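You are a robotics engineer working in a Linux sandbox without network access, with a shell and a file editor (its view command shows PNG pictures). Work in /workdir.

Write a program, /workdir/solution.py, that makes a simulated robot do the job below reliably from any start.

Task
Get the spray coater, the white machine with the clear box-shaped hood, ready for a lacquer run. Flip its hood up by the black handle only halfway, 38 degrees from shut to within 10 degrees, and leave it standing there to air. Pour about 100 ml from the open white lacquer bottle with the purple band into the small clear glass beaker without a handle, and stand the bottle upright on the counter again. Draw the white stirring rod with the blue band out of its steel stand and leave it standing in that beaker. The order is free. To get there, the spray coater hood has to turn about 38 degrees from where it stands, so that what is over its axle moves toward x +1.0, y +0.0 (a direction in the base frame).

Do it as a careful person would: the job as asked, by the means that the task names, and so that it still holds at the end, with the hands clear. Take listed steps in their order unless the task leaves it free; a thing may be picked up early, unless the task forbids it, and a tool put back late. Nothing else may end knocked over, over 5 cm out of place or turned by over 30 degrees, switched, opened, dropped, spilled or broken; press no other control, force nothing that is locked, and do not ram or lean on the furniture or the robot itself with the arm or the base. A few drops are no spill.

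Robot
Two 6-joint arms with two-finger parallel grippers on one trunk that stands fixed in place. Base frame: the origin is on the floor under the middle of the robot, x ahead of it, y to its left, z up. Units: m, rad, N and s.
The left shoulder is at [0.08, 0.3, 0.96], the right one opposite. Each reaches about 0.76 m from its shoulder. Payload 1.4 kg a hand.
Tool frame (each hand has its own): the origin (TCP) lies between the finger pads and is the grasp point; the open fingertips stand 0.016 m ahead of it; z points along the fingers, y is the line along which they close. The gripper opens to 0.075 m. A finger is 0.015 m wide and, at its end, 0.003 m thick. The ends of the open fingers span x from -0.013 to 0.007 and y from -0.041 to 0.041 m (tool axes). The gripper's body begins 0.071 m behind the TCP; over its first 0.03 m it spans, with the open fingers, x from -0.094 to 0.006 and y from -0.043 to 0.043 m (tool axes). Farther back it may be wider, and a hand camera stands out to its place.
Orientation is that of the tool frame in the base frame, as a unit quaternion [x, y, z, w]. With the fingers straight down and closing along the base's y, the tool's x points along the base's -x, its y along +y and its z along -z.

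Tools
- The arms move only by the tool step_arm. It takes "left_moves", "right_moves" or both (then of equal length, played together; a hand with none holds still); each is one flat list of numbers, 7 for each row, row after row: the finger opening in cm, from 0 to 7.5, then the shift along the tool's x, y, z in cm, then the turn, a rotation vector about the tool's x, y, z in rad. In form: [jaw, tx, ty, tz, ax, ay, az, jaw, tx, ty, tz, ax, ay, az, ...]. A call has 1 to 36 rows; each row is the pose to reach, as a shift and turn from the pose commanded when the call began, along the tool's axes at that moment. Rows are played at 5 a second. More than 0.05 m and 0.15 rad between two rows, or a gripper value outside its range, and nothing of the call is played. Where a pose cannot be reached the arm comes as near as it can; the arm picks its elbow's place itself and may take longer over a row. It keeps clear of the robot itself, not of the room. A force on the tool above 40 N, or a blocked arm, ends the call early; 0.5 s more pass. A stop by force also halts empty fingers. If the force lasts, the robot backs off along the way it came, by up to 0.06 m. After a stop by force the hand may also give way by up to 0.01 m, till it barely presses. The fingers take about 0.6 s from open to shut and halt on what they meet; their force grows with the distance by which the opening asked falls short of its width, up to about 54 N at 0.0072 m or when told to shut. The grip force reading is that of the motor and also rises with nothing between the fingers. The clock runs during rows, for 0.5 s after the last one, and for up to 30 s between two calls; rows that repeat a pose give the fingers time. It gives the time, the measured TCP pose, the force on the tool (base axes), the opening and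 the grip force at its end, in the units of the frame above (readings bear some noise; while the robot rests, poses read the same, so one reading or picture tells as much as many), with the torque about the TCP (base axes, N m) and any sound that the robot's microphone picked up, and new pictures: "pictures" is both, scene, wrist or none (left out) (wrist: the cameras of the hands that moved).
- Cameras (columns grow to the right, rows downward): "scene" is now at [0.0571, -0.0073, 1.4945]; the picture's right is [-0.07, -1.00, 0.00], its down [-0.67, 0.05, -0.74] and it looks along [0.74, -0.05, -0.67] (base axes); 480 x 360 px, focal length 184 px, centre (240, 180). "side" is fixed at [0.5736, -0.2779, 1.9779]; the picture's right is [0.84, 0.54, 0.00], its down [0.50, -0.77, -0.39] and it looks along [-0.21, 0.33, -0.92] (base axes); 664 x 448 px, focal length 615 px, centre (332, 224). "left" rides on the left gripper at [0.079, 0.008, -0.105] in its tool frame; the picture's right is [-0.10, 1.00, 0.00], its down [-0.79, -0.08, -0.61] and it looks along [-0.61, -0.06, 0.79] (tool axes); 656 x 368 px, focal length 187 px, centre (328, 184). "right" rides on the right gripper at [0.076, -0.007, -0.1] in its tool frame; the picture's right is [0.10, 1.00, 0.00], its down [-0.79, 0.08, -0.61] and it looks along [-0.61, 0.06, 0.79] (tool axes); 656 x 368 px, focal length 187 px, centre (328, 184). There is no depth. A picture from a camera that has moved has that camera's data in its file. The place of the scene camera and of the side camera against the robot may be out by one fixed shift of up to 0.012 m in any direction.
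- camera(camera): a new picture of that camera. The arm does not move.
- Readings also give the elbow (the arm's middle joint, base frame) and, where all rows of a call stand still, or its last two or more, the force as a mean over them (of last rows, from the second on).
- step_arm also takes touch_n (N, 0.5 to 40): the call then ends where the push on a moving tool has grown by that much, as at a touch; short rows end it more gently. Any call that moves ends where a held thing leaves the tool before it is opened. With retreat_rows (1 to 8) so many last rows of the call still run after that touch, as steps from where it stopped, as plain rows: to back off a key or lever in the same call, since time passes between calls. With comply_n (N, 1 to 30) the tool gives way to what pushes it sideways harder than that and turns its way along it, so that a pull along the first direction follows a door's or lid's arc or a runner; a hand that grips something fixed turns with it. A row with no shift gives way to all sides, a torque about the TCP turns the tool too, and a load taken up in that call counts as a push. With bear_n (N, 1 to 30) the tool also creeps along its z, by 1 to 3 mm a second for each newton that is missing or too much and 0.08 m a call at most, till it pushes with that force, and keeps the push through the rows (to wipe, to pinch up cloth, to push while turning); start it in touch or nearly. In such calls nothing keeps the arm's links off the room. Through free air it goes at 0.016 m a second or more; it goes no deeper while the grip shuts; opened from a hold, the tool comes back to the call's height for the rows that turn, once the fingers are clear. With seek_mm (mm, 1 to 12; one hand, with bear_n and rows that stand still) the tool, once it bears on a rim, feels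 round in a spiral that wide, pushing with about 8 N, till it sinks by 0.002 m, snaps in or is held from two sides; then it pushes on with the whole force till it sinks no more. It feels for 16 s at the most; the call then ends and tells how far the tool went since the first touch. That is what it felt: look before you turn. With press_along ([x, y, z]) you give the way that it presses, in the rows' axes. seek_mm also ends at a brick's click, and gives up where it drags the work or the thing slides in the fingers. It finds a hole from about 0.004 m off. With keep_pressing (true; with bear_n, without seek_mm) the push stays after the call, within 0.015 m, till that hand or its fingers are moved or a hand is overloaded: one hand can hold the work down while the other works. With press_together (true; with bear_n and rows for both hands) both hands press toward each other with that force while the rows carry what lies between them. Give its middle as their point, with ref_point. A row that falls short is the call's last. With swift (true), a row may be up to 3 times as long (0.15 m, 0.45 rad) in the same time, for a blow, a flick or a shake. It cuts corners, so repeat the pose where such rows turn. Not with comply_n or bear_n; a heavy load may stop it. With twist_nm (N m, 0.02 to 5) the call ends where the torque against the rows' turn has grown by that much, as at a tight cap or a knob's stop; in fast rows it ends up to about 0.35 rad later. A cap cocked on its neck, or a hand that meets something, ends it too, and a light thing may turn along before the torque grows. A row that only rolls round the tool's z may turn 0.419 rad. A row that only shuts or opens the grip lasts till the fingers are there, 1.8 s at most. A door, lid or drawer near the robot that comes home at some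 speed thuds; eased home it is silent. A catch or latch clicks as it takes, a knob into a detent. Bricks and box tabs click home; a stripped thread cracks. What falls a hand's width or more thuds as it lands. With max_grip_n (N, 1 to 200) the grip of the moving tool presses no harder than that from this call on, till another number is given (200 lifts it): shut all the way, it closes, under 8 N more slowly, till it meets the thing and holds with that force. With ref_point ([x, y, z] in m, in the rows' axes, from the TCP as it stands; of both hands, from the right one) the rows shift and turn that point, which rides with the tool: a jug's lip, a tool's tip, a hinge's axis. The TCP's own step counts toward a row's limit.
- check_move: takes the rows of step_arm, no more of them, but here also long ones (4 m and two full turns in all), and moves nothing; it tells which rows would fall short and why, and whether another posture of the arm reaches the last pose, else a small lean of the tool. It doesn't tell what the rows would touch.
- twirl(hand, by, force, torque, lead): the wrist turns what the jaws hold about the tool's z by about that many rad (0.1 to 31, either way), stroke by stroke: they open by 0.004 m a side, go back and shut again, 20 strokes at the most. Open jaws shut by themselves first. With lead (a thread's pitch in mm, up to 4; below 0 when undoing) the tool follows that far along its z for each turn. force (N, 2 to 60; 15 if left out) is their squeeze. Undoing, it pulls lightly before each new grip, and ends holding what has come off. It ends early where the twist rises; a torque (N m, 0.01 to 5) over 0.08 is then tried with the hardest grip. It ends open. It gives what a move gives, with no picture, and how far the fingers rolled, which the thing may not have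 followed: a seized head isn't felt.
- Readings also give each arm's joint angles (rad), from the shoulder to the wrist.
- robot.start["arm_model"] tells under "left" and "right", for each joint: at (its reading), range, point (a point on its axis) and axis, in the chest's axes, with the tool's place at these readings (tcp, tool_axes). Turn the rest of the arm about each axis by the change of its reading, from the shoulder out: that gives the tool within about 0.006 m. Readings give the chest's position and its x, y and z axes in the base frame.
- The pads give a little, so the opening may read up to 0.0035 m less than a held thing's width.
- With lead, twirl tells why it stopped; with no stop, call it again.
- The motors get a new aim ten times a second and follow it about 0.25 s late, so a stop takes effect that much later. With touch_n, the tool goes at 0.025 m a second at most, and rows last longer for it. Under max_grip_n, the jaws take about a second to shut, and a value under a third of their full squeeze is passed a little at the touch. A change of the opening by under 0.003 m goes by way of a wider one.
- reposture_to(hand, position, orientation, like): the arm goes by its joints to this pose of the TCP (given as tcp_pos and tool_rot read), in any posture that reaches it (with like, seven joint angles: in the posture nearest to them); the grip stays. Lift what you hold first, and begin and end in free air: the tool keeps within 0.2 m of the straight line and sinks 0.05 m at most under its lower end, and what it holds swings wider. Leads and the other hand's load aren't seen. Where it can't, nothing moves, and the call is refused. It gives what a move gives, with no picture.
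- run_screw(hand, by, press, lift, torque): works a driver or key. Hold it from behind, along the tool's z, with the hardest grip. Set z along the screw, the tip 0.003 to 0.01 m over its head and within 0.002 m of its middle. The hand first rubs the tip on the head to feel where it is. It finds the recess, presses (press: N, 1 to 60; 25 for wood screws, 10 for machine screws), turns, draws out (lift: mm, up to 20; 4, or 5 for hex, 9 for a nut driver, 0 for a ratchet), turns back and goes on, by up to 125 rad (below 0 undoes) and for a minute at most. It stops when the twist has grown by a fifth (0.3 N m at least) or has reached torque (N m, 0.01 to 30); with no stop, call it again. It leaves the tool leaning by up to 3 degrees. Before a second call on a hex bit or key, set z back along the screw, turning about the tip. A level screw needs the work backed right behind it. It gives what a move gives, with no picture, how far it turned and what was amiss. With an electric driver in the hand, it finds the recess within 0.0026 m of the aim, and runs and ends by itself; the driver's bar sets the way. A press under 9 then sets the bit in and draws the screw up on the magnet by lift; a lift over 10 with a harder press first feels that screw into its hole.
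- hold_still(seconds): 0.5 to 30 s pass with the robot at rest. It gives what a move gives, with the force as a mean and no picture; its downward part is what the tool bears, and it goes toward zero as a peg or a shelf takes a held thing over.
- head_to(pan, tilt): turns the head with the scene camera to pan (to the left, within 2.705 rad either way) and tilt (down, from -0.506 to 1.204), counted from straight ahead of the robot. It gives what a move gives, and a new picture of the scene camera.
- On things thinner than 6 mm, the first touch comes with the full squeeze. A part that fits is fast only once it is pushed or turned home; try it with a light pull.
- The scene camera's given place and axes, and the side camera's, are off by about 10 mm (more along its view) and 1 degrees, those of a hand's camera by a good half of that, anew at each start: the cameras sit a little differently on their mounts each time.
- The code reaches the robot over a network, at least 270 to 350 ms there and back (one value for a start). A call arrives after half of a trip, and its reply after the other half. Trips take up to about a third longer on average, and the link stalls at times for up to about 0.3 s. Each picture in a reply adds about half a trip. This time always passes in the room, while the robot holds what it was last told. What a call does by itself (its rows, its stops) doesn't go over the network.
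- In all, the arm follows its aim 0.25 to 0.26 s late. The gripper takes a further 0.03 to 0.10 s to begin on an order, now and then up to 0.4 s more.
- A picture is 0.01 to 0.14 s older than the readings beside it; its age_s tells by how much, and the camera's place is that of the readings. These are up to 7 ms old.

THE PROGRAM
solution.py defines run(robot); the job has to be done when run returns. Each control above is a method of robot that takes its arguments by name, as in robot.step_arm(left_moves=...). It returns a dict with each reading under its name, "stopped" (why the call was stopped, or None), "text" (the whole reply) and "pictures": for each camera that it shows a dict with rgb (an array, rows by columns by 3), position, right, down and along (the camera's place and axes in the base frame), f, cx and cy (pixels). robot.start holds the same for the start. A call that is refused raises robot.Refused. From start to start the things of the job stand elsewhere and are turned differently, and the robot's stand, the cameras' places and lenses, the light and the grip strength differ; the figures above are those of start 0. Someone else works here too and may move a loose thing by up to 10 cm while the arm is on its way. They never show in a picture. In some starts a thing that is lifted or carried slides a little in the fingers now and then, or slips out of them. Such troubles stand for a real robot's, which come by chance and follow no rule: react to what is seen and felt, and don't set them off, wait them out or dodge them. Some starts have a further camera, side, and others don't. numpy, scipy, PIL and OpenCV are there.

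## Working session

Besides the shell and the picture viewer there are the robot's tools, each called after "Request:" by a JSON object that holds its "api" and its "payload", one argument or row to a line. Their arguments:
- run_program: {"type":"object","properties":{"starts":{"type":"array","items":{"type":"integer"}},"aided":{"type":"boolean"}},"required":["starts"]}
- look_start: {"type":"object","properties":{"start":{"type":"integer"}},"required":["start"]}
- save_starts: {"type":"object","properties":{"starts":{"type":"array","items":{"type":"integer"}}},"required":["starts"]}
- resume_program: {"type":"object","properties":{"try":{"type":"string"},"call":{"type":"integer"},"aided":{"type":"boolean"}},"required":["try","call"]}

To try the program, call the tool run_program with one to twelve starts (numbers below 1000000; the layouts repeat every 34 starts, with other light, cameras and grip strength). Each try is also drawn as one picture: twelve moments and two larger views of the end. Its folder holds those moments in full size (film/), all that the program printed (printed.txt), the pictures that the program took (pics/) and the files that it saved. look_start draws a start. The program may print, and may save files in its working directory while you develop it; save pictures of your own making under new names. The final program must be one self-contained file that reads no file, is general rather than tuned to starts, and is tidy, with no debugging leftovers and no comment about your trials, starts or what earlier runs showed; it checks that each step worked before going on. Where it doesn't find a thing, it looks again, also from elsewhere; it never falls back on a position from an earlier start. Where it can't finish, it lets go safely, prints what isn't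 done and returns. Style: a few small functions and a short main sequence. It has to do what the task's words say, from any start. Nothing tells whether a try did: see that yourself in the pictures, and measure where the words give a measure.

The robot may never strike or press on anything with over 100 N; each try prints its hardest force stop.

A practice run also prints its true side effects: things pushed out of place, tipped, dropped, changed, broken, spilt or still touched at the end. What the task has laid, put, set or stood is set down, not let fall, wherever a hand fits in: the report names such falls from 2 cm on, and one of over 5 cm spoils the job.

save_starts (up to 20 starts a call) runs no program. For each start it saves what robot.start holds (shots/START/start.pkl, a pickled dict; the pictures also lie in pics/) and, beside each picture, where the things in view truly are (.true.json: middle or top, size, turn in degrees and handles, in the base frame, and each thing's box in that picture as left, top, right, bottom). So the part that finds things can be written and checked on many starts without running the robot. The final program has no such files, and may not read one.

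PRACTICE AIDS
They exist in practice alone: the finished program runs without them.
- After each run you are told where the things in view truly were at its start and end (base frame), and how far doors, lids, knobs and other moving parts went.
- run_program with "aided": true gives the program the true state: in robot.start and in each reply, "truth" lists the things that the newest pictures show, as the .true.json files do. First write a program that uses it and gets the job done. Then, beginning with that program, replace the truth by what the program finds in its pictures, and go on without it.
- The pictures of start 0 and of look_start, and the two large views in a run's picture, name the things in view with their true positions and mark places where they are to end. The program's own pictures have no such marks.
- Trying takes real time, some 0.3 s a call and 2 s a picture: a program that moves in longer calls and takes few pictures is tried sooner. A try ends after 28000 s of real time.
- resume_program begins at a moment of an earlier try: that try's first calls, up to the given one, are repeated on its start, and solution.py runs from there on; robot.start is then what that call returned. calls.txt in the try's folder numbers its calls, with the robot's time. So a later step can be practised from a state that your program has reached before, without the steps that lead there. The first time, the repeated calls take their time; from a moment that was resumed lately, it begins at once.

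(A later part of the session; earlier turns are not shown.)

Request:
{"api": "run_program", "payload": {
  "starts": [285949,400803,591884,33675,520115,278821]
}}

```text
start 285949: the program ran to its end; ended at 236 s after 107 calls; force stops 0; side effects: none; picture: runs/021_start285949/film.png
truly, at the start (base frame, m): spray coater hood middle [0.727, 0.07, 1.112], turned to -0.0 degrees (shut 0.0, open 75.0); lacquer bottle middle [0.469, -0.056, 0.994], turned 163.0 degrees; lab beaker middle [0.539, 0.078, 0.947], turned 173.0 degrees; wash counter top [0.5, -0.1, 0.9], turned -90.0 degrees; stirring rod middle [0.445, 0.24, 1.008], turned -180.0 degrees; stirring rod stand middle [0.445, 0.24, 0.937], turned -180.0 degrees; lid middle [0.52, -0.26, 0.908], turned -180.0 degrees; spray coater power switch middle [0.603, 0.202, 0.946], turned to -7.0 degrees (shut -7.0, open 7.0); potting mould middle [0.5, 0.548, 0.925], turned -90.0 degrees; spray coater start button middle [0.604, 0.154, 0.946], slid to -0.0 (shut 0.0, open 0.003); spray coater stop button middle [0.604, 0.104, 0.946], slid to -0.0 (shut 0.0, open 0.003); wash cupboard second door middle [0.41, 0.365, 0.493], turned to 0.0 degrees (shut 0.0, open 95.0); vacuum chamber pump switch middle [0.633, 0.552, 0.943], turned to -7.0 degrees (shut -7.0, open 7.0); ultraviolet curing box power switch middle [0.713, -0.311, 1.048], turned to -7.0 degrees (shut -7.0, open 7.0); wash cupboard third door middle [0.41, -0.125, 0.493], turned to 0.0 degrees (shut 0.0, open 95.0); vacuum chamber power switch middle [0.633, 0.596, 0.943], turned to -7.0 degrees (shut -7.0, open 7.0)
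truly, at the end (base frame, m): spray coater hood middle [0.73, 0.07, 1.233], turned to 38.1 degrees (shut 0.0, open 75.0); lacquer bottle middle [0.465, -0.056, 0.994], turned 172.0 degrees; lab beaker middle [0.539, 0.078, 0.947], turned 173.0 degrees; wash counter top [0.5, -0.1, 0.9], turned -90.0 degrees; stirring rod middle [0.512, 0.078, 0.992], turned -155.0 degrees; stirring rod stand middle [0.445, 0.24, 0.937], turned 180.0 degrees; potting mould middle [0.5, 0.548, 0.925], turned -90.0 degrees; lid middle [0.52, -0.26, 0.908], turned -180.0 degrees; spray coater power switch middle [0.603, 0.202, 0.946], turned to -7.0 degrees (shut -7.0, open 7.0); measuring jug middle [0.5, 0.707, 0.972], turned -90.0 degrees; circuit board middle [0.5, -0.7, 0.908], turned -180.0 degrees; vacuum chamber pump switch middle [0.633, 0.552, 0.943], turned to -7.0 degrees (shut -7.0, open 7.0); spray coater start button middle [0.604, 0.154, 0.946], slid to -0.0 (shut 0.0, open 0.003); vacuum chamber power switch middle [0.633, 0.596, 0.943], turned to -7.0 degrees (shut -7.0, open 7.0)
truly, parts that move: spray coater hood turns from 0 (shut) to 75 (open) degrees: -0 at the start, -0 to 38.2 on the way, 38.1 at the end; spray coater power switch turns from -7 (shut) to 7 (open) degrees: -7 at the start, -7 to -7 on the way, -7 at the end; spray coater start button slides from 0 (shut) to 3 (open) mm: -0 at the start, -0 to -0 on the way, -0 at the end; spray coater stop button slides from 0 (shut) to 3 (open) mm: -0 at the start, -0 to -0 on the way, -0 at the end; wash cupboard second door turns from 0 (shut) to 95 (open) degrees: 0 at the start, 0 to 0 on the way, 0 at the end; vacuum chamber pump switch turns from -7 (shut) to 7 (open) degrees: -7 at the start, -7 to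 -7 on the way, -7 at the end; ultraviolet curing box power switch turns from -7 (shut) to 7 (open) degrees: -7 at the start, -7 to -7 on the way, -7 at the end; wash cupboard third door turns from 0 (shut) to 95 (open) degrees: 0 at the start, 0 to 0 on the way, 0 at the end

start 400803: the program ran to its end; ended at 235 s after 106 calls; force stops 0; side effects: none; picture: runs/021_start400803/film.png
truly, at the start (base frame, m): spray coater hood middle [0.727, 0.07, 1.112], turned to -0.0 degrees (shut 0.0, open 75.0); lacquer bottle middle [0.509, -0.116, 0.994], turned 154.0 degrees; lab beaker middle [0.532, -0.006, 0.947], turned 93.0 degrees; wash counter top [0.5, -0.1, 0.9], turned -90.0 degrees; stirring rod middle [0.445, 0.16, 1.008], turned -180.0 degrees; stirring rod stand middle [0.445, 0.16, 0.937], turned -180.0 degrees; lid middle [0.52, -0.26, 0.908], turned -180.0 degrees; potting mould middle [0.5, 0.468, 0.925], turned -90.0 degrees; spray coater power switch middle [0.603, 0.202, 0.946], turned to -7.0 degrees (shut -7.0, open 7.0); spray coater start button middle [0.604, 0.154, 0.946], slid to -0.0 (shut 0.0, open 0.003); spray coater stop button middle [0.604, 0.104, 0.946], slid to -0.0 (shut 0.0, open 0.003); measuring jug middle [0.5, 0.627, 0.972], turned -90.0 degrees; wash cupboard second door middle [0.41, 0.365, 0.493], turned to 0.0 degrees (shut 0.0, open 95.0); ultraviolet curing box power switch middle [0.713, -0.311, 1.048], turned to -7.0 degrees (shut -7.0, open 7.0); wash cupboard third door middle [0.41, -0.125, 0.493], turned to 0.0 degrees (shut 0.0, open 95.0); ultraviolet curing box start button middle [0.714, -0.358, 1.048], slid to -0.0 (shut 0.0, open 0.003)
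truly, at the end (base frame, m): spray coater hood middle [0.727, 0.07, 1.224], turned to 35.5 degrees (shut 0.0, open 75.0); lacquer bottle middle [0.511, -0.119, 0.994], turned 157.0 degrees; lab beaker middle [0.532, -0.006, 0.947], turned 93.0 degrees; wash counter top [0.5, -0.1, 0.9], turned -90.0 degrees; stirring rod middle [0.512, 0.01, 0.991], turned 167.0 degrees; potting mould middle [0.5, 0.468, 0.925], turned -90.0 degrees; stirring rod stand middle [0.445, 0.16, 0.937], turned 180.0 degrees; measuring jug middle [0.5, 0.627, 0.972], turned -90.0 degrees; lid middle [0.52, -0.26, 0.908], turned -180.0 degrees; circuit board middle [0.5, -0.7, 0.908], turned -180.0 degrees; spray coater power switch middle [0.603, 0.202, 0.946], turned to -7.0 degrees (shut -7.0, open 7.0); vacuum chamber pump switch middle [0.633, 0.552, 0.943], turned to -7.0 degrees (shut -7.0, open 7.0)
truly, parts that move: spray coater hood turns from 0 (shut) to 75 (open) degrees: -0 at the start, -0 to 35.6 on the way, 35.5 at the end; spray coater power switch turns from -7 (shut) to 7 (open) degrees: -7 at the start, -7 to -7 on the way, -7 at the end; spray coater start button slides from 0 (shut) to 3 (open) mm: -0 at the start, -0 to -0 on the way, -0 at the end; spray coater stop button slides from 0 (shut) to 3 (open) mm: -0 at the start, -0 to -0 on the way, -0 at the end; wash cupboard second door turns from 0 (shut) to 95 (open) degrees: 0 at the start, 0 to 0 on the way, 0 at the end; ultraviolet curing box power switch turns from -7 (shut) to 7 (open) degrees: -7 at the start, -7 to -7 on the way, -7 at the end; wash cupboard third door turns from 0 (shut) to 95 (open) degrees: 0 at the start, 0 to 0 on the way, 0 at the end; ultraviolet curing box start button slides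 from 0 (shut) to 3 (open) mm: -0 at the start, -0 to -0 on the way, -0 at the end

start 591884: the program ran to its end; ended at 238 s after 108 calls; force stops 0; side effects: none; picture: runs/021_start591884/film.png
truly, at the start (base frame, m): spray coater hood middle [0.727, 0.07, 1.112], turned to -0.0 degrees (shut 0.0, open 75.0); lacquer bottle middle [0.526, -0.145, 0.994], turned 60.0 degrees; lab beaker middle [0.507, -0.016, 0.947], turned 24.0 degrees; wash counter top [0.5, -0.1, 0.9], turned -90.0 degrees; stirring rod middle [0.445, 0.167, 1.008], turned -180.0 degrees; stirring rod stand middle [0.445, 0.167, 0.937], turned -180.0 degrees; lid middle [0.52, -0.26, 0.908], turned -180.0 degrees; potting mould middle [0.5, 0.475, 0.925], turned -90.0 degrees; spray coater power switch middle [0.603, 0.202, 0.946], turned to -7.0 degrees (shut -7.0, open 7.0); spray coater stop button middle [0.604, 0.104, 0.946], slid to -0.0 (shut 0.0, open 0.003); measuring jug middle [0.5, 0.635, 0.972], turned -90.0 degrees; wash cupboard second door middle [0.41, 0.365, 0.493], turned to 0.0 degrees (shut 0.0, open 95.0); vacuum chamber pump switch middle [0.633, 0.552, 0.943], turned to -7.0 degrees (shut -7.0, open 7.0); ultraviolet curing box power switch middle [0.713, -0.311, 1.048], turned to -7.0 degrees (shut -7.0, open 7.0); wash cupboard third door middle [0.41, -0.125, 0.493], turned to 0.0 degrees (shut 0.0, open 95.0); vacuum chamber power switch middle [0.633, 0.596, 0.943], turned to -7.0 degrees (shut -7.0, open 7.0)
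truly, at the end (base frame, m): spray coater hood middle [0.73, 0.07, 1.233], turned to 38.2 degrees (shut 0.0, open 75.0); lacquer bottle middle [0.529, -0.144, 0.994], turned 75.0 degrees; lab beaker middle [0.507, -0.016, 0.947], turned 24.0 degrees; wash counter top [0.5, -0.1, 0.9], turned -90.0 degrees; stirring rod middle [0.488, -0.002, 0.991], turned 167.0 degrees; potting mould middle [0.5, 0.475, 0.925], turned -90.0 degrees; stirring rod stand middle [0.445, 0.167, 0.937], turned -180.0 degrees; lid middle [0.52, -0.26, 0.908], turned -180.0 degrees; measuring jug middle [0.5, 0.635, 0.972], turned -90.0 degrees; spray coater power switch middle [0.603, 0.202, 0.946], turned to -7.0 degrees (shut -7.0, open 7.0); circuit board middle [0.5, -0.7, 0.908], turned -180.0 degrees; vacuum chamber pump switch middle [0.633, 0.552, 0.943], turned to -7.0 degrees (shut -7.0, open 7.0)
truly, parts that move: spray coater hood turns from 0 (shut) to 75 (open) degrees: -0 at the start, -0 to 38.3 on the way, 38.2 at the end; spray coater power switch turns from -7 (shut) to 7 (open) degrees: -7 at the start, -7 to -7 on the way, -7 at the end; spray coater stop button slides from 0 (shut) to 3 (open) mm: -0 at the start, -0 to -0 on the way, -0 at the end; wash cupboard second door turns from 0 (shut) to 95 (open) degrees: 0 at the start, 0 to 0 on the way, 0 at the end; vacuum chamber pump switch turns from -7 (shut) to 7 (open) degrees: -7 at the start, -7 to -7 on the way, -7 at the end; ultraviolet curing box power switch turns from -7 (shut) to 7 (open) degrees: -7 at the start, -7 to -7 on the way, -7 at the end; wash cupboard third door turns from 0 (shut) to 95 (open) degrees: 0 at the start, 0 to 0 on the way, 0 at the end; vacuum chamber power switch turns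 from -7 (shut) to 7 (open) degrees: -7 at the start, -7 to -7 on the way, -7 at the end

start 33675: the program ran to its end; ended at 223 s after 104 calls; force stops 0; side effects: none; picture: runs/021_start33675/film.png
truly, at the start (base frame, m): spray coater hood middle [0.727, 0.07, 1.112], turned to -0.0 degrees (shut 0.0, open 75.0); lacquer bottle middle [0.466, -0.02, 0.994], turned -82.0 degrees; lab beaker middle [0.48, 0.184, 0.947], turned 38.0 degrees; wash counter top [0.5, -0.1, 0.9], turned -90.0 degrees; stirring rod middle [0.445, 0.281, 1.008], turned -180.0 degrees; stirring rod stand middle [0.445, 0.281, 0.937], turned -180.0 degrees; lid middle [0.52, -0.26, 0.908], turned -180.0 degrees; spray coater power switch middle [0.603, 0.202, 0.946], turned to -7.0 degrees (shut -7.0, open 7.0); spray coater start button middle [0.604, 0.154, 0.946], slid to -0.0 (shut 0.0, open 0.003); spray coater stop button middle [0.604, 0.104, 0.946], slid to -0.0 (shut 0.0, open 0.003); potting mould middle [0.5, 0.589, 0.925], turned -90.0 degrees; wash cupboard second door middle [0.41, 0.365, 0.493], turned to 0.0 degrees (shut 0.0, open 95.0); ultraviolet curing box power switch middle [0.713, -0.311, 1.048], turned to -7.0 degrees (shut -7.0, open 7.0); wash cupboard third door middle [0.41, -0.125, 0.493], turned to 0.0 degrees (shut 0.0, open 95.0)
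truly, at the end (base frame, m): spray coater hood middle [0.729, 0.07, 1.232], turned to 37.9 degrees (shut 0.0, open 75.0); lacquer bottle middle [0.464, -0.021, 0.994], turned -82.0 degrees; lab beaker middle [0.48, 0.184, 0.947], turned 38.0 degrees; wash counter top [0.5, -0.1, 0.9], turned -90.0 degrees; stirring rod middle [0.456, 0.185, 0.991], turned -137.0 degrees; stirring rod stand middle [0.445, 0.281, 0.937], turned -180.0 degrees; lid middle [0.52, -0.26, 0.908], turned -180.0 degrees; potting mould middle [0.5, 0.589, 0.925], turned -90.0 degrees; circuit board middle [0.5, -0.7, 0.908], turned -180.0 degrees; spray coater power switch middle [0.603, 0.202, 0.946], turned to -7.0 degrees (shut -7.0, open 7.0); vacuum chamber pump switch middle [0.633, 0.552, 0.943], turned to -7.0 degrees (shut -7.0, open 7.0)
truly, parts that move: spray coater hood turns from 0 (shut) to 75 (open) degrees: -0 at the start, -0 to 37.9 on the way, 37.9 at the end; spray coater power switch turns from -7 (shut) to 7 (open) degrees: -7 at the start, -7 to -7 on the way, -7 at the end; spray coater start button slides from 0 (shut) to 3 (open) mm: -0 at the start, -0 to -0 on the way, -0 at the end; spray coater stop button slides from 0 (shut) to 3 (open) mm: -0 at the start, -0 to -0 on the way, -0 at the end; wash cupboard second door turns from 0 (shut) to 95 (open) degrees: 0 at the start, 0 to 0 on the way, 0 at the end; ultraviolet curing box power switch turns from -7 (shut) to 7 (open) degrees: -7 at the start, -7 to -7 on the way, -7 at the end; wash cupboard third door turns from 0 (shut) to 95 (open) degrees: 0 at the start, 0 to 0 on the way, 0 at the end; vacuum chamber pump switch turns from -7 (shut) to 7 (open) degrees: -7 at the start, -7 to -7 on the way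, -7 at the end

start 520115: the program ran to its end; ended at 253 s after 114 calls; force stops 0; side effects: none; picture: runs/021_start520115/film.png
truly, at the start (base frame, m): spray coater hood middle [0.777, 0.12, 1.112], turned to -0.0 degrees (shut 0.0, open 75.0); lacquer bottle middle [0.49, -0.115, 0.994], turned -135.0 degrees; lab beaker middle [0.512, 0.027, 0.947], turned -16.0 degrees; wash counter top [0.55, -0.05, 0.9], turned -90.0 degrees; stirring rod middle [0.495, 0.299, 1.008], turned -180.0 degrees; stirring rod stand middle [0.495, 0.299, 0.937], turned -180.0 degrees; lid middle [0.57, -0.21, 0.908], turned -180.0 degrees; spray coater power switch middle [0.653, 0.252, 0.946], turned to -7.0 degrees (shut -7.0, open 7.0); spray coater stop button middle [0.654, 0.154, 0.946], slid to -0.0 (shut 0.0, open 0.003); circuit board middle [0.55, -0.65, 0.908], turned -180.0 degrees; potting mould middle [0.55, 0.607, 0.925], turned -90.0 degrees; ultraviolet curing box start button middle [0.764, -0.308, 1.048], slid to -0.0 (shut 0.0, open 0.003); ultraviolet curing box power switch middle [0.763, -0.261, 1.048], turned to -7.0 degrees (shut -7.0, open 7.0); ultraviolet curing box stop button middle [0.764, -0.356, 1.048], slid to -0.0 (shut 0.0, open 0.003); ultraviolet curing box drawer middle [0.799, -0.37, 0.951], slid to 0.0 (shut 0.0, open 0.16); wash cupboard second door middle [0.46, 0.415, 0.493], turned to 0.0 degrees (shut 0.0, open 95.0)
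truly, at the end (base frame, m): spray coater hood middle [0.778, 0.12, 1.228], turned to 36.8 degrees (shut 0.0, open 75.0); lacquer bottle middle [0.499, -0.101, 0.994], turned -117.0 degrees; lab beaker middle [0.512, 0.027, 0.947], turned -16.0 degrees; wash counter top [0.55, -0.05, 0.9], turned -90.0 degrees; stirring rod middle [0.488, 0.034, 0.99], turned 156.0 degrees; stirring rod stand middle [0.496, 0.3, 0.937], turned 180.0 degrees; lid middle [0.57, -0.21, 0.908], turned -180.0 degrees; potting mould middle [0.55, 0.607, 0.925], turned -90.0 degrees; circuit board middle [0.55, -0.65, 0.908], turned -180.0 degrees; spray coater power switch middle [0.653, 0.252, 0.946], turned to -7.0 degrees (shut -7.0, open 7.0)
truly, parts that move: spray coater hood turns from 0 (shut) to 75 (open) degrees: -0 at the start, -0 to 36.8 on the way, 36.8 at the end; spray coater power switch turns from -7 (shut) to 7 (open) degrees: -7 at the start, -7 to -7 on the way, -7 at the end; spray coater stop button slides from 0 (shut) to 3 (open) mm: -0 at the start, -0 to -0 on the way, -0 at the end; ultraviolet curing box start button slides from 0 (shut) to 3 (open) mm: -0 at the start, -0 to -0 on the way, -0 at the end; ultraviolet curing box power switch turns from -7 (shut) to 7 (open) degrees: -7 at the start, -7 to -7 on the way, -7 at the end; ultraviolet curing box stop button slides from 0 (shut) to 3 (open) mm: -0 at the start, -0 to -0 on the way, -0 at the end; ultraviolet curing box drawer slides from 0 (shut) to 160 (open) mm: 0 at the start, 0 to 0 on the way, 0 at the end; wash cupboard second door turns from 0 (shut) to 95 (open) degrees: 0 at the start, 0 to 0 on the way, 0 at the end
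Trying again, as stopped in row 23 (right hand): the arm was blocked; the commanded pose is now the measured one.

start 278821: the program ran to its end; ended at 237 s after 110 calls; force stops 0; side effects: none; picture: runs/021_start278821/film.png
truly, at the start (base frame, m): spray coater hood middle [0.727, -0.03, 1.112], turned to -0.0 degrees (shut 0.0, open 75.0); lacquer bottle middle [0.526, -0.275, 0.994], turned -31.0 degrees; lab beaker middle [0.502, -0.022, 0.947], turned 141.0 degrees; wash counter top [0.5, -0.2, 0.9], turned -90.0 degrees; stirring rod middle [0.445, 0.17, 1.008], turned -180.0 degrees; stirring rod stand middle [0.445, 0.17, 0.937], turned -180.0 degrees; lid middle [0.52, -0.36, 0.908], turned -180.0 degrees; potting mould middle [0.5, 0.478, 0.925], turned -90.0 degrees; spray coater power switch middle [0.603, 0.102, 0.946], turned to -7.0 degrees (shut -7.0, open 7.0); vacuum chamber pump switch middle [0.633, 0.452, 0.943], turned to -7.0 degrees (shut -7.0, open 7.0); vacuum chamber power switch middle [0.633, 0.496, 0.943], turned to -7.0 degrees (shut -7.0, open 7.0); spray coater start button middle [0.604, 0.054, 0.946], slid to -0.0 (shut 0.0, open 0.003); measuring jug middle [0.5, 0.638, 0.972], turned -90.0 degrees; wash cupboard second door middle [0.41, 0.265, 0.493], turned to 0.0 degrees (shut 0.0, open 95.0); wash cupboard third door middle [0.41, -0.225, 0.493], turned to 0.0 degrees (shut 0.0, open 95.0); spray coater stop button middle [0.604, 0.004, 0.946], slid to -0.0 (shut 0.0, open 0.003)
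truly, at the end (base frame, m): spray coater hood middle [0.731, -0.03, 1.236], turned to 39.1 degrees (shut 0.0, open 75.0); lacquer bottle middle [0.526, -0.275, 0.994], turned -21.0 degrees; lab beaker middle [0.502, -0.022, 0.947], turned 141.0 degrees; wash counter top [0.5, -0.2, 0.9], turned -90.0 degrees; stirring rod middle [0.481, -0.006, 0.991], turned 173.0 degrees; potting mould middle [0.5, 0.478, 0.925], turned -90.0 degrees; lid middle [0.52, -0.36, 0.908], turned -180.0 degrees; stirring rod stand middle [0.445, 0.17, 0.937], turned -180.0 degrees; measuring jug middle [0.5, 0.638, 0.972], turned -90.0 degrees; vacuum chamber pump switch middle [0.633, 0.452, 0.943], turned to -7.0 degrees (shut -7.0, open 7.0); vacuum chamber power switch middle [0.633, 0.496, 0.943], turned to -7.0 degrees (shut -7.0, open 7.0)
truly, parts that move: spray coater hood turns from 0 (shut) to 75 (open) degrees: -0 at the start, -0 to 39.2 on the way, 39.1 at the end; spray coater power switch turns from -7 (shut) to 7 (open) degrees: -7 at the start, -7 to -7 on the way, -7 at the end; vacuum chamber pump switch turns from -7 (shut) to 7 (open) degrees: -7 at the start, -7 to -7 on the way, -7 at the end; vacuum chamber power switch turns from -7 (shut) to 7 (open) degrees: -7 at the start, -7 to -7 on the way, -7 at the end; spray coater start button slides from 0 (shut) to 3 (open) mm: -0 at the start, -0 to -0 on the way, -0 at the end; wash cupboard second door turns from 0 (shut) to 95 (open) degrees: 0 at the start, 0 to 0 on the way, 0 at the end; wash cupboard third door turns from 0 (shut) to 95 (open) degrees: 0 at the start, 0 to 0 on the way, 0 at the end; spray coater stop button slides from 0 (shut) to 3 (open) mm: -0 at the start, -0 to -0 on the way,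 -0 at the end
```

```bash
cd /workdir/dev; ls; ls ../runs | tail -20; wc -l s/*.py ../solution.py
```

```text
base.py
build.sh
cap
cap2.py
cap3.py
capf
capl
devlog.py
e1.py
e2.py
e3.py
e4.py
fake.py
hs.py
kin.py
lab.py
lib.py
mk.sh
mont.py
ns.py
per.py
pl.py
pt.py
replay.py
s
s_016
s_017
sub.py
summ.py
t1.py
t10.py
t11.py
t2.py
t20.py
t21.py
t22.py
t23.py
t24.py
t25.py
t26.py
t27.py
t28.py
t29.py
t3.py
t30.py
t31.py
t32.py
t33.py
t34.py
t35.py
t36.py
t37.py
t38.py
t39.py
t4.py
t40.py
t41.py
t42.py
t43.py
t44.py
t45.py
t46.py
t47.py
t48.py
t5.py
t50.py
t51.py
t52.py
t53.py
t54.py
t55.py
t56.py
t57.py
t58.py
t59.py
t6.py
t60.py
t61.py
t62.py
t63.py
t64.py
t65.py
t66.py
t67.py
t68.py
t69.py
t7.py
t70.py
t71.py
t72.py
t73.py
t8.py
t80.py
t81.py
t82.py
t83.py
t84.py
t85.py
t86.py
t87.py
t88.py
t89.py
t9.py
vis.py
wp.py
x1.py
x2.py
x3.py
018_start211
018_start212
018_start218
018_start220
019_start218
019_start222
019_start224
019_start236
020_start236
020_start309
020_start344
020_start418
020_start523
020_start631
021_start278821
021_start285949
021_start33675
021_start400803
021_start520115
021_start591884
   55 s/a_geo.py
   82 s/b_view.py
  182 s/c_models.py
  109 s/d_plan.py
  245 s/e_hand.py
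  311 s/f_steps.py
 1010 ../solution.py
 1994 total
```

```bash
cd /workdir/dev; cat s/a_geo.py s/b_view.py
```

```text
import re
from contextlib import suppress
from functools import partial
from itertools import product

import cv2
import numpy as np
from scipy.spatial.transform import Rotation

X, Y, Z = np.eye(3)
COUNTER, OPEN = 0.9, 0.075
HOOD_ANGLE = 38
HOOD_WEIGHT, HOOD_DRAG = 4, 6  # N at the handle
STIFFNESS = np.array([80, 80, 80, 10, 10, 10])  # N m / rad
LEVEL = 0.0315  # of 100 ml in the beaker

BOTTLE_R, BOTTLE_H, NECK_R = 0.036, 0.188, 0.0135
BEAKER_R, BEAKER_H = 0.034, 0.095
ROD_R, ROD_L, STAND_H = 0.004, 0.2, 0.075
HANDLE, HINGE = np.array([0, 0, 0.198]), np.array([0.317, 0, 0.268])


def unit(a):
    return a / np.maximum(np.linalg.norm(a, axis=-1, keepdims=True), 1e-9)


def rot(vector):
    return Rotation.from_rotvec(vector).as_matrix()


def rotvec(matrix):
    return Rotation.from_matrix(matrix).as_rotvec()


def turn(axis, degrees):
    return rot(np.radians(degrees) * axis)


def heading(azimuth):
    return turn(Z, azimuth) @ X


def tool(azimuth, pitch, roll=0):
    """Orientation of a hand that points to azimuth, pitched down; roll 0 has its camera below."""
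    return turn(Z, azimuth) @ turn(Y, 90 + pitch) @ turn(Z, roll)


def between(poses, step, angle):
    """The poses after the first, filled in so that no step is longer than this (m, rad)."""
    filled = []
    for (p, R), (q, S) in zip(poses, poses[1:]):
        w = rotvec(R.T @ S)
        n = int(max(np.linalg.norm(q - p) / step, np.linalg.norm(w) / angle)) + 1
        filled += [(p + (q - p) * k / n, R @ rot(w * k / n)) for k in range(1, n + 1)]
    return filled


# Colours as weights on the logarithm of red, green and blue.
DARK, RED, BLUE, PURPLE = (-1 / 3, -1 / 3, -1 / 3), (1, -1, 0), (-1, 0, 1), (0.4, -1, 0.6)


class View:
    """One picture with its camera. Its measures take strokes: rows of points in the room."""

    def __init__(self, picture):
        self.rgb, self.f = picture["rgb"], picture["f"]
        self.centre = np.array([picture["cx"], picture["cy"]]) - 0.5
        self.p = np.array(picture["position"], float)
        self.R = rot(rotvec(np.c_[picture["right"], picture["down"], picture["along"]]))
        self.channels = {}

    def project(self, points):
        d = (points - self.p) @ self.R
        return self.centre + self.f * d[..., :2] / np.maximum(d[..., 2:], 1e-3)

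    def sample(self, colour, pixels):
        if colour not in self.channels:
            self.channels[colour] = np.log(self.rgb + np.float32(15)) @ np.float32(colour)
        return cv2.remap(self.channels[colour], np.float32(pixels), None, cv2.INTER_LINEAR, None, cv2.BORDER_CONSTANT, np.nan)

    def across(self, colour, stroke, offsets):
        """The colour at these distances (pixels) to the left of a stroke."""
        pixels = self.project(stroke)
        left = unit(np.gradient(pixels, axis=-2))[..., ::-1] * (1, -1)
        return [self.sample(colour, pixels + offset * left) for offset in offsets]

    def edge(self, colour, stroke, scale):
        """From -1 to 1 at each point: how much more of the colour lies left of the stroke than right."""
        left, right = self.across(colour, stroke, (1.1, -1.1))
        return np.nan_to_num(np.tanh((left - right) / scale))

    def ridge(self, colour, stroke, scale, width=1.5):
        """From 0 to 1 at each point: how much more of the colour lies on the stroke than on both sides."""
        left, middle, right = self.across(colour, stroke, (width, 0, -width))
        return np.nan_to_num(np.tanh(np.maximum(middle - np.maximum(left, right), 0) / scale))

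    def level(self, doubt=4):
        """Turns the camera so that the picture's straight lines run along the room's axes, and returns the turn.
        About y it seeks only so many degrees, as a tilted hood offers a second answer there."""
        grey = cv2.createCLAHE(2.0, (4, 4)).apply(cv2.cvtColor(self.rgb, cv2.COLOR_RGB2GRAY))
        ends = cv2.createLineSegmentDetector().detect(grey)[0].reshape(-1, 2, 2)
        length = np.linalg.norm(ends[:, 0] - ends[:, 1], axis=1)
        ends, length = ends[length > 15], length[length > 15]
        rays = np.dstack([(ends - self.centre) / self.f, np.ones((len(ends), 2))]) @ self.R.T
        planes = unit(np.cross(rays[:, 0], rays[:, 1]))
        turns = rot(np.radians(grid((8, doubt, 8), (1, 1, 1))))
        misfit = np.abs(planes @ turns.transpose(0, 2, 1)).min(-1)
        Q = turns[(np.exp(-(misfit / 0.015) ** 2) @ length).argmax()]
        for width in (0.02, 0.015, 0.01, 0.01, 0.008, 0.008):
            normals = planes @ Q.T
            axes = np.eye(3)[np.abs(normals).argmin(1)]
            misfit, J = (normals * axes).sum(1), np.cross(normals, axes)
            weighted = J.T * length * np.exp(-(misfit / width) ** 2)
            Q = rot(-np.linalg.solve(weighted @ J + np.eye(3), weighted @ misfit)) @ Q
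        self.R = Q @ self.R
        return Q


def grid(spans, steps):
    axes = [step * np.arange(-round(span / step), round(span / step) + 1) for span, step in zip(spans, steps)]
    return np.stack(np.meshgrid(*axes), -1).reshape(-1, len(axes))


def search(score, guess, spans, step):
    """The best score within spans of the guess, and its place: a grid, then its best peaks refined."""
    steps = np.ones(len(spans)) * step
    places = guess + grid(spans, steps)
    scores = np.concatenate([score(part) for part in np.array_split(places, len(places) // 3000 + 1)])
    around, peaks = grid(2 * steps * (np.array(spans) > 0), steps), []
    for _ in range(4):
        best = places[scores.argmax()]
        scores[(np.abs(places - best) < 2.5 * steps).all(1)] = -np.inf
        for size in (0.5, 0.25, 0.25, 0.12, 0.06):
            fine = score(best + size * around)
            best = best + size * around[fine.argmax()]
        peaks.append((fine.max(), best))
    return max(peaks, key=lambda peak: peak[0])
```

```bash
cd /workdir/dev; cat s/c_models.py s/d_plan.py
```

```text
def line(start, end, n):
    return np.linspace(start, end, n + 2, axis=-2)[..., 1:-1, :]


def sides(corners, n):
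    corners = np.array(corners) / 1000
    return [line(a, b, n) for a, b in zip(corners, np.roll(corners, -1, 0))]


def panel_box(x, left, right, low, high, n):
    return sides([(x, left, low), (x, right, low), (x, right, high), (x, left, high)], n)


def button(y):
    a = np.linspace(0, 2 * np.pi, 10, endpoint=False)
    return np.c_[np.full(10, 17.7), y - 9.5 * np.cos(a), 46.8 + 9.5 * np.sin(a)] / 1000


def around(view, places, height, radius, angle, n, axis=Z):
    """A stroke on round things standing at places. Each of height, radius and angle is a number or
    (from, to); angle 0 faces the camera, -1 and 1 are the left and right outline."""
    height, radius, angle = (np.linspace(*np.broadcast_to(v, 2), n)[:, None] for v in (height, radius, angle))
    axis = np.asarray(axis)[..., None, :]
    right = np.cross(axis, view.p - places[:, None])
    angle = angle * np.arccos(np.minimum(radius / np.linalg.norm(right, axis=-1, keepdims=True), 0.5))
    right = unit(right)
    return places[:, None] + height * axis + radius * (np.cos(angle) * np.cross(right, axis) + np.sin(angle) * right)


def outline(view, places, height, radius, n, axis=Z):
    """Both sides of round things, each with the thing on its left."""
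    return [around(view, places, height, radius, 1, n, axis), around(view, places, height, radius, -1, n, axis)[:, ::-1]]


def either_way(edge):
    """For an outline that may be lighter or darker than what lies behind it."""
    return np.abs(edge.reshape(len(edge), -1, 3).mean(-1)).repeat(3, 1)


def mean(parts):
    return np.concatenate(parts, -1).mean(-1)


def both(a, b):
    return np.sqrt(np.maximum(a, 0) * np.maximum(b, 0))


def coater_score(view, places):
    """Display, name strip, switch, buttons and blue bed. The coater's place is under the shut hood's handle."""
    at = places[:, None]
    dark = panel_box(22, -1.6, -107.8, 31.6, 61.6, 8) + panel_box(22, 158, -158, 73.6, 84.7, 12)[::2]
    red = panel_box(18, 143, 121.7, 31.5, 63.3, 3) + [button(34), button(84)[::-1]]
    blue = sides([(64.5, 89, 92), (64.5, -89, 92), (202, -89, 92), (202, 89, 92)], 6)
    return mean([view.edge(colour, at + stroke, scale) for colour, strokes, scale in
                 ((DARK, dark, 1.5), (RED, red, 0.7), (BLUE, blue, 0.5)) for stroke in strokes])


def hood_score(view, coater, angles):
    """The black handle: two stems, and a bar that ends at them."""
    width = 0.009 * view.f / np.linalg.norm(coater + HANDLE - view.p)

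    def dark(start, end, n):
        stroke = (HANDLE - HINGE + line(start, end, n)) @ rot(np.radians(-angles) * Y)
        return view.ridge(DARK, coater + HINGE + stroke, 0.5, width)

    stems = [dark((0.012, y, 0), (0.03, y, 0), 3) for y in (-0.05, 0.05)]
    beyond = [dark(0.058 * side, 0.09 * side, 5) for side in (Y, -Y)]
    return mean([dark(-0.045 * Y, 0.045 * Y, 12), *stems]) - mean(beyond)


def band(ring):
    return [ring(0.1045, BOTTLE_R, (-0.85, 0.85), 10), ring(0.117, BOTTLE_R, (0.85, -0.85), 10)]


def bottle_score(view, places):
    """From above: the outline, the band, the plain shoulder, the collar and the dark mouth."""
    ring = partial(around, view, places)
    body = outline(view, places, (0.012, 0.128), BOTTLE_R, 9) + [ring(0.001, 0.0335, (-0.8, 0.8), 6)]
    body += outline(view, places, (0.143, 0.164), (0.0315, 0.0165), 3)
    plain = [ring(0.126, BOTTLE_R, (-0.7, 0.7), 5), ring(0.15, 0.026, (-0.6, 0.6), 5), ring((0.122, 0.158), (BOTTLE_R, 0.021), 0, 5)]
    neck = ring(0.1716, 0.0148, (-1, 1), 12)
    return mean([either_way(view.edge(DARK, s, 0.25)) for s in body] + [view.edge(PURPLE, s, 0.2) for s in band(ring)]
                + [0.5 - np.abs(view.edge(DARK, s, 0.25)) for s in plain]
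                + [view.ridge(DARK, neck, 0.3), view.ridge(PURPLE, neck, 0.1), view.edge(DARK, ring(BOTTLE_H, 0.0114, (-2, 1.7), 12), 0.6)])


def near_bottle_score(view, places):
    """From close by: both outlines, the dark collar over a plain shoulder, and the band if it is on this side."""
    ring = partial(around, view, places)
    body = outline(view, places, (0.045, 0.128), BOTTLE_R, 9)
    shoulder = outline(view, places, (0.143, 0.164), (0.0315, 0.0165), 6)
    flanks = [mean([either_way(view.edge(DARK, s, 0.15)) for s in flank]) for flank in zip(body, shoulder)]
    collar = mean([view.ridge(DARK, ring(0.1716, 0.0148, (-0.9, 0.9), 12), 0.6, 3)])
    rough = mean([np.abs(view.edge(DARK, ring(*at, (-0.7, 0.7), 6), 0.15)) for at in ((0.126, BOTTLE_R), (0.15, 0.026))])
    return both(both(*flanks), collar * (1 - rough)) + 0.15 * mean([view.edge(PURPLE, s, 0.2) for s in band(ring)])


def held_bottle_score(view, places, axis):
    """As much of the bottle as the hand that holds it sees: its foot or its collar, by where it is held."""
    ring = partial(around, view, places, axis=axis)
    body = outline(view, places, (0.012, 0.085), BOTTLE_R, 12, axis)
    foot = mean([either_way(view.edge(DARK, ring(0.001, 0.0335, (-0.8, 0.8), 15), 0.2))])
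    collar = mean([view.ridge(DARK, ring(0.1716, 0.0148, (-0.9, 0.9), 12), 0.6, 3)])
    return (mean([either_way(view.edge(DARK, s, 0.2)) for s in body]) + np.maximum(foot, collar)
            + mean([view.edge(PURPLE, s, 0.2) for s in band(ring)])) / 3


def beaker_base(view, places, scale):
    """The ring in the beaker's bottom, or the lacquer that covers it."""
    width = max(1.5, 0.0045 * view.f / np.linalg.norm(places[0] - view.p))
    ring = view.ridge(DARK, around(view, places, 0.001, 0.0235, (-2, 2), 32), scale, width)
    lacquer = outline(view, places, (0.004, 0.02), 0.033, 5) + [around(view, places, 0.003, 0.033, (-0.9, 0.9), 16)]
    return np.maximum(mean([ring]), mean([view.edge(PURPLE, s, 0.15) for s in lacquer]))


def beaker_score(view, places):
    """From above, the rim shows as a dark ring."""
    rim = view.ridge(DARK, around(view, places, 0.0945, 0.0344, (-2, 2), 32), 0.2)
    return both(mean([rim]), beaker_base(view, places, 0.2))


def near_beaker_score(view, places):
    """From close by, the walls show."""
    walls = [mean([np.abs(view.edge(DARK, s, 0.15))]) for s in outline(view, places, (0.005, 0.065), 0.0343, 12)]
    return both(np.minimum(*walls), beaker_base(view, places, 0.1))


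def lacquer_level(view, place):
    """How high the purple reaches on the beaker's far wall. Dark spots, such as a finger, count neither way."""
    heights = np.arange(-0.006, 0.08, 0.0005)
    wall = view.project(around(view, place + heights[:, None] * Z, 0, 0.0325, (1.2, 2.8), 32))
    counter = view.project(around(view, place[None], 0, 0.045, (-1.2, 1.2), 24))
    purple, blue, red, dark = (view.sample(colour, wall) - np.nanmedian(view.sample(colour, counter))
                               for colour in (PURPLE, (0, -1, 1), RED, DARK))
    wet = (purple > 0.06) & (blue > 0.06) & (red > -0.08)
    filled = np.cumsum(np.where(wet, 0.65, np.where(dark > 0.6, -0.05, -0.5)).mean(1))
    return max(heights[filled.argmax()], 0) if filled.max() > 2 else 0


def rod_score(view, places, axis=Z):
    """The rod whose lower end is at places."""
    blue = outline(view, places, (0.179, 0.192), ROD_R, 6, axis)
    blue += [around(view, places, 0.177, ROD_R, (-0.4, 0.4), 4, axis), around(view, places, 0.194, ROD_R, (0.4, -0.4), 4, axis)]
    shaft = outline(view, places, (0.075, 0.165), ROD_R, 6, axis)
    return mean([view.edge(BLUE, s, 0.5) for s in blue] + [either_way(view.edge(DARK, s, 0.25)) for s in shaft])


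def stand_score(view, places):
    """The steel stand with the rod in it."""
    tube = outline(view, places, (0.015, 0.065), 0.01, 8)
    foot = around(view, places, 0.005, 0.028, (-1.4, 1.4), 16)
    stand = mean([view.edge(DARK, s, 0.4) for s in tube] + [view.edge(BLUE, foot, 0.15)])
    return both(stand, rod_score(view, places + 0.008 * Z))


def near_stand_score(view, places):
    """From close by, the tube's mouth shows and the stand's foot does not."""
    tube = [either_way(view.edge(DARK, s, 0.2)) for s in outline(view, places, (0.035, 0.07), 0.01, 9)]
    mouth = view.ridge(DARK, around(view, places, STAND_H, 0.0055, (-1, 1), 8), 0.3, 2.5)
    return both(both(mean(tube), mean([mouth])), rod_score(view, places + 0.008 * Z))


def leaning_rod_score(view, beaker, tops):
    """The rod that stands in the beaker with its top at tops."""
    axis = unit(tops - beaker - 0.04 * Z)
    return rod_score(view, tops - ROD_L * axis, axis)


# For each thing its model and the least score that counts as seeing it.
FROM_ABOVE = {"bottle": (bottle_score, 0.32), "beaker": (beaker_score, 0.34), "rod": (stand_score, 0.36)}
FROM_CLOSE = {"bottle": (near_bottle_score, 0.45), "beaker": (near_beaker_score, 0.45), "rod": (near_stand_score, 0.45)}

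FINGER = np.array([(-42.4, 37.5, -32.7), (-8.8, 37.5, 16.3), (3.2, 37.5, 16.2), (4, 40, 16.4),
                   (6.9, 43.1, -14.4), (8, 50.7, -35.7)]) / 1000


def finger_score(view, shifts):
    """The outline of the open fingers, in the tool's frame."""
    return mean([-side * view.edge(DARK, line(a, b, n) * (1, side, 1) - shifts[:, None], 1.2)
                 for side in (1, -1) for a, b, n in zip(FINGER, FINGER[1:], (14, 3, 2, 9, 8))])


# Balls (x, y, z, radius) that fill half of a hand, and (height, radius) that fill a carried thing.
FINGER_BALLS = np.array([(-3, 2, 10, 7), (-8, 4, -8, 12), (-4, 7, -35, 13), (-30, 7, -35, 13), (-8, 12, -62, 16),
                         (-44, 12, -60, 16), (-80, 12, -64, 16)]) / 1000
BODY_BALLS = np.array([(-18, 22, -93, 26), (-70, 22, -93, 26), (-44, 0, -125, 34), (-44, 0, -170, 40),
                       (-44, 0, -215, 50), (82, 0, -110, 22), (35, 0, -125, 15)]) / 1000
LOAD_BALLS = {"bottle": np.array([(25, 42), (55, 37), (85, 37), (120, 37), (155, 24), (178, 16)]) / 1000,
              "rod": np.c_[np.linspace(0, ROD_L, 11), np.full(11, 0.008)]}


# Boxes from the coater's place: the counter, the coater, its neighbours, and the clutter in front of those.
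FIXED_BOXES = [((-0.2, -2, -1), (1, 2, 0)), ((0.012, -0.168, 0), (0.33, 0.168, 0.09)),
               ((0.04, 0.2, 0), (1, 2, 0.25)), ((0.1, -2, 0), (1, -0.17, 0.27)),
               ((-0.12, 0.36, 0), (1, 2, 0.05)), ((-0.15, 0.45, 0), (1, 2, 0.15)), ((-0.09, -2, 0), (1, -0.315, 0.03))]
HOOD_BOXES = [((0.032, -0.162, 0.09), (0.32, 0.162, 0.27)), ((-0.005, -0.055, 0.193), (0.035, 0.055, 0.203))]
# The loose things as posts (radius, height).
POSTS = {"bottle": [(BOTTLE_R, 0.15), (0.017, BOTTLE_H)], "beaker": [(BEAKER_R + 0.003, BEAKER_H)],
         "stand": [(0.028, 0.008), (0.01, STAND_H)], "rod": [(0.005, ROD_L + 0.01)]}


class Grip:
    """How a long thing sits in a hand: its lower end in the tool's frame, and the hand's pitch when it is upright."""

    def __init__(self, name, height, pitch, jaw):
        self.name, self.pitch, self.jaw = name, pitch, jaw
        self.foot = -height * self.axis

    @property
    def axis(self):
        return Z @ tool(0, self.pitch)

    def pose(self, foot, azimuth, lean=np.eye(3)):
        """The hand's pose that puts the thing's lower end there."""
        R = lean @ tool(azimuth, self.pitch)
        return foot - R @ self.foot, R


def backed(pose, distance):
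    return pose[0] - distance * pose[1][:, 2], pose[1]


def box(points, low, high):
    outside = np.maximum(np.array(low) - points, points - np.array(high))
    return np.linalg.norm(np.maximum(outside, 0), axis=-1) + np.minimum(outside.max(-1), 0)


def post(points, radius, height):
    return box(np.stack([np.hypot(points[..., 0], points[..., 1]), points[..., 2]], -1), (-1, -1), (radius, height))


def distances(places, hood, points):
    """From points to the trunk, the counter, the machines and the loose things."""
    at = points - places["coater"]
    on_hood = (at - HINGE) @ turn(Y, hood) + HINGE
    found = {"fixed": np.min([post(points, 0.07, 1.6)] + [box(at, *corners) for corners in FIXED_BOXES], 0),
             "hood": np.min([box(on_hood, *corners) for corners in HOOD_BOXES], 0)}
    for name, posts in POSTS.items():
        if name in places:
            found[name] = np.min([post(points - places[name], *size) for size in posts], 0)
    return found


class Arm:
    """An arm's joints. The methods take many poses at once."""

    def __init__(self, start, side):
        model = start["arm_model"][side]
        free = np.ptp(model["range"], axis=1) > 0
        self.at, self.span, self.points, self.axes = (np.array(model[k])[free] for k in ("at", "range", "point", "axis"))
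        self.chest, self.tcp, self.tool = start["chest position"], model["tcp"], np.transpose(model["tool_axes"])

    def forward(self, q):
        """Position, orientation and how both change with each joint."""
        M, t, pivots, hinges = np.tile(np.eye(3), (len(q), 1, 1)), self.chest, [], []
        for point, axis, angle in zip(self.points, self.axes, (q - self.at).T):
            pivots.append(M @ point + t)
            hinges.append(M @ axis)
            M = M @ rot(angle[:, None] * axis)
            t = pivots[-1] - M @ point
        p, hinges = M @ self.tcp + t, np.stack(hinges, 1)
        return p, M @ self.tool, np.concatenate([np.cross(hinges, p[:, None] - np.stack(pivots, 1)), 0.2 * hinges], -1)

    def solve(self, p, R):
        """The joint angles, and the room (m) left to their ends and to a stretched elbow: below zero out of reach."""
        q = np.tile(self.at, (len(p), 1))
        for _ in range(20):
            at, S, J = self.forward(q)
            error = np.c_[p - at, 0.2 * rotvec(R @ S.swapaxes(1, 2))]
            step = np.linalg.solve(J @ J.swapaxes(1, 2) + 1e-4 * np.eye(6), J @ error[..., None])[..., 0]
            q = np.clip(q + step / np.maximum(1, np.abs(step).max(1, keepdims=True) / 0.4), *self.span.T)
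        room = np.c_[0.15 * (q - self.span[:, 0]), 0.15 * (self.span[:, 1] - q), 0.066 * np.maximum(q[:, 2] - 0.25, 0) ** 2]
        return q, room.min(1) - 3 * np.linalg.norm(error, axis=1)

    def strain(self, p, R, forces):
        """The aims under which the soft joints stand at these poses and push with these forces (N)."""
        q = self.solve(p, R)[0]
        torques = (self.forward(q)[2][..., :3] * forces[:, None]).sum(-1)
        return self.forward(q + torques / STIFFNESS)[:2]


def best(options, margins, purpose=None):
    """The option that keeps farthest from things and from the joints' ends, over the fewest poses."""
    rated = [(margins(*option), option) for option in options]
    room, option = min(rated, key=lambda pair: (np.exp(-pair[0] / 0.006) + 0.001).sum())
    if purpose: note("plan", purpose, [getattr(o, "side", getattr(o, "pitch", o)) for o in option if not isinstance(o, list)], "room", round(1000 * room.min()))  #DEV
    if purpose and room.min() < 0:
        raise Trouble(f"there is no room to {purpose}")
    return option
```

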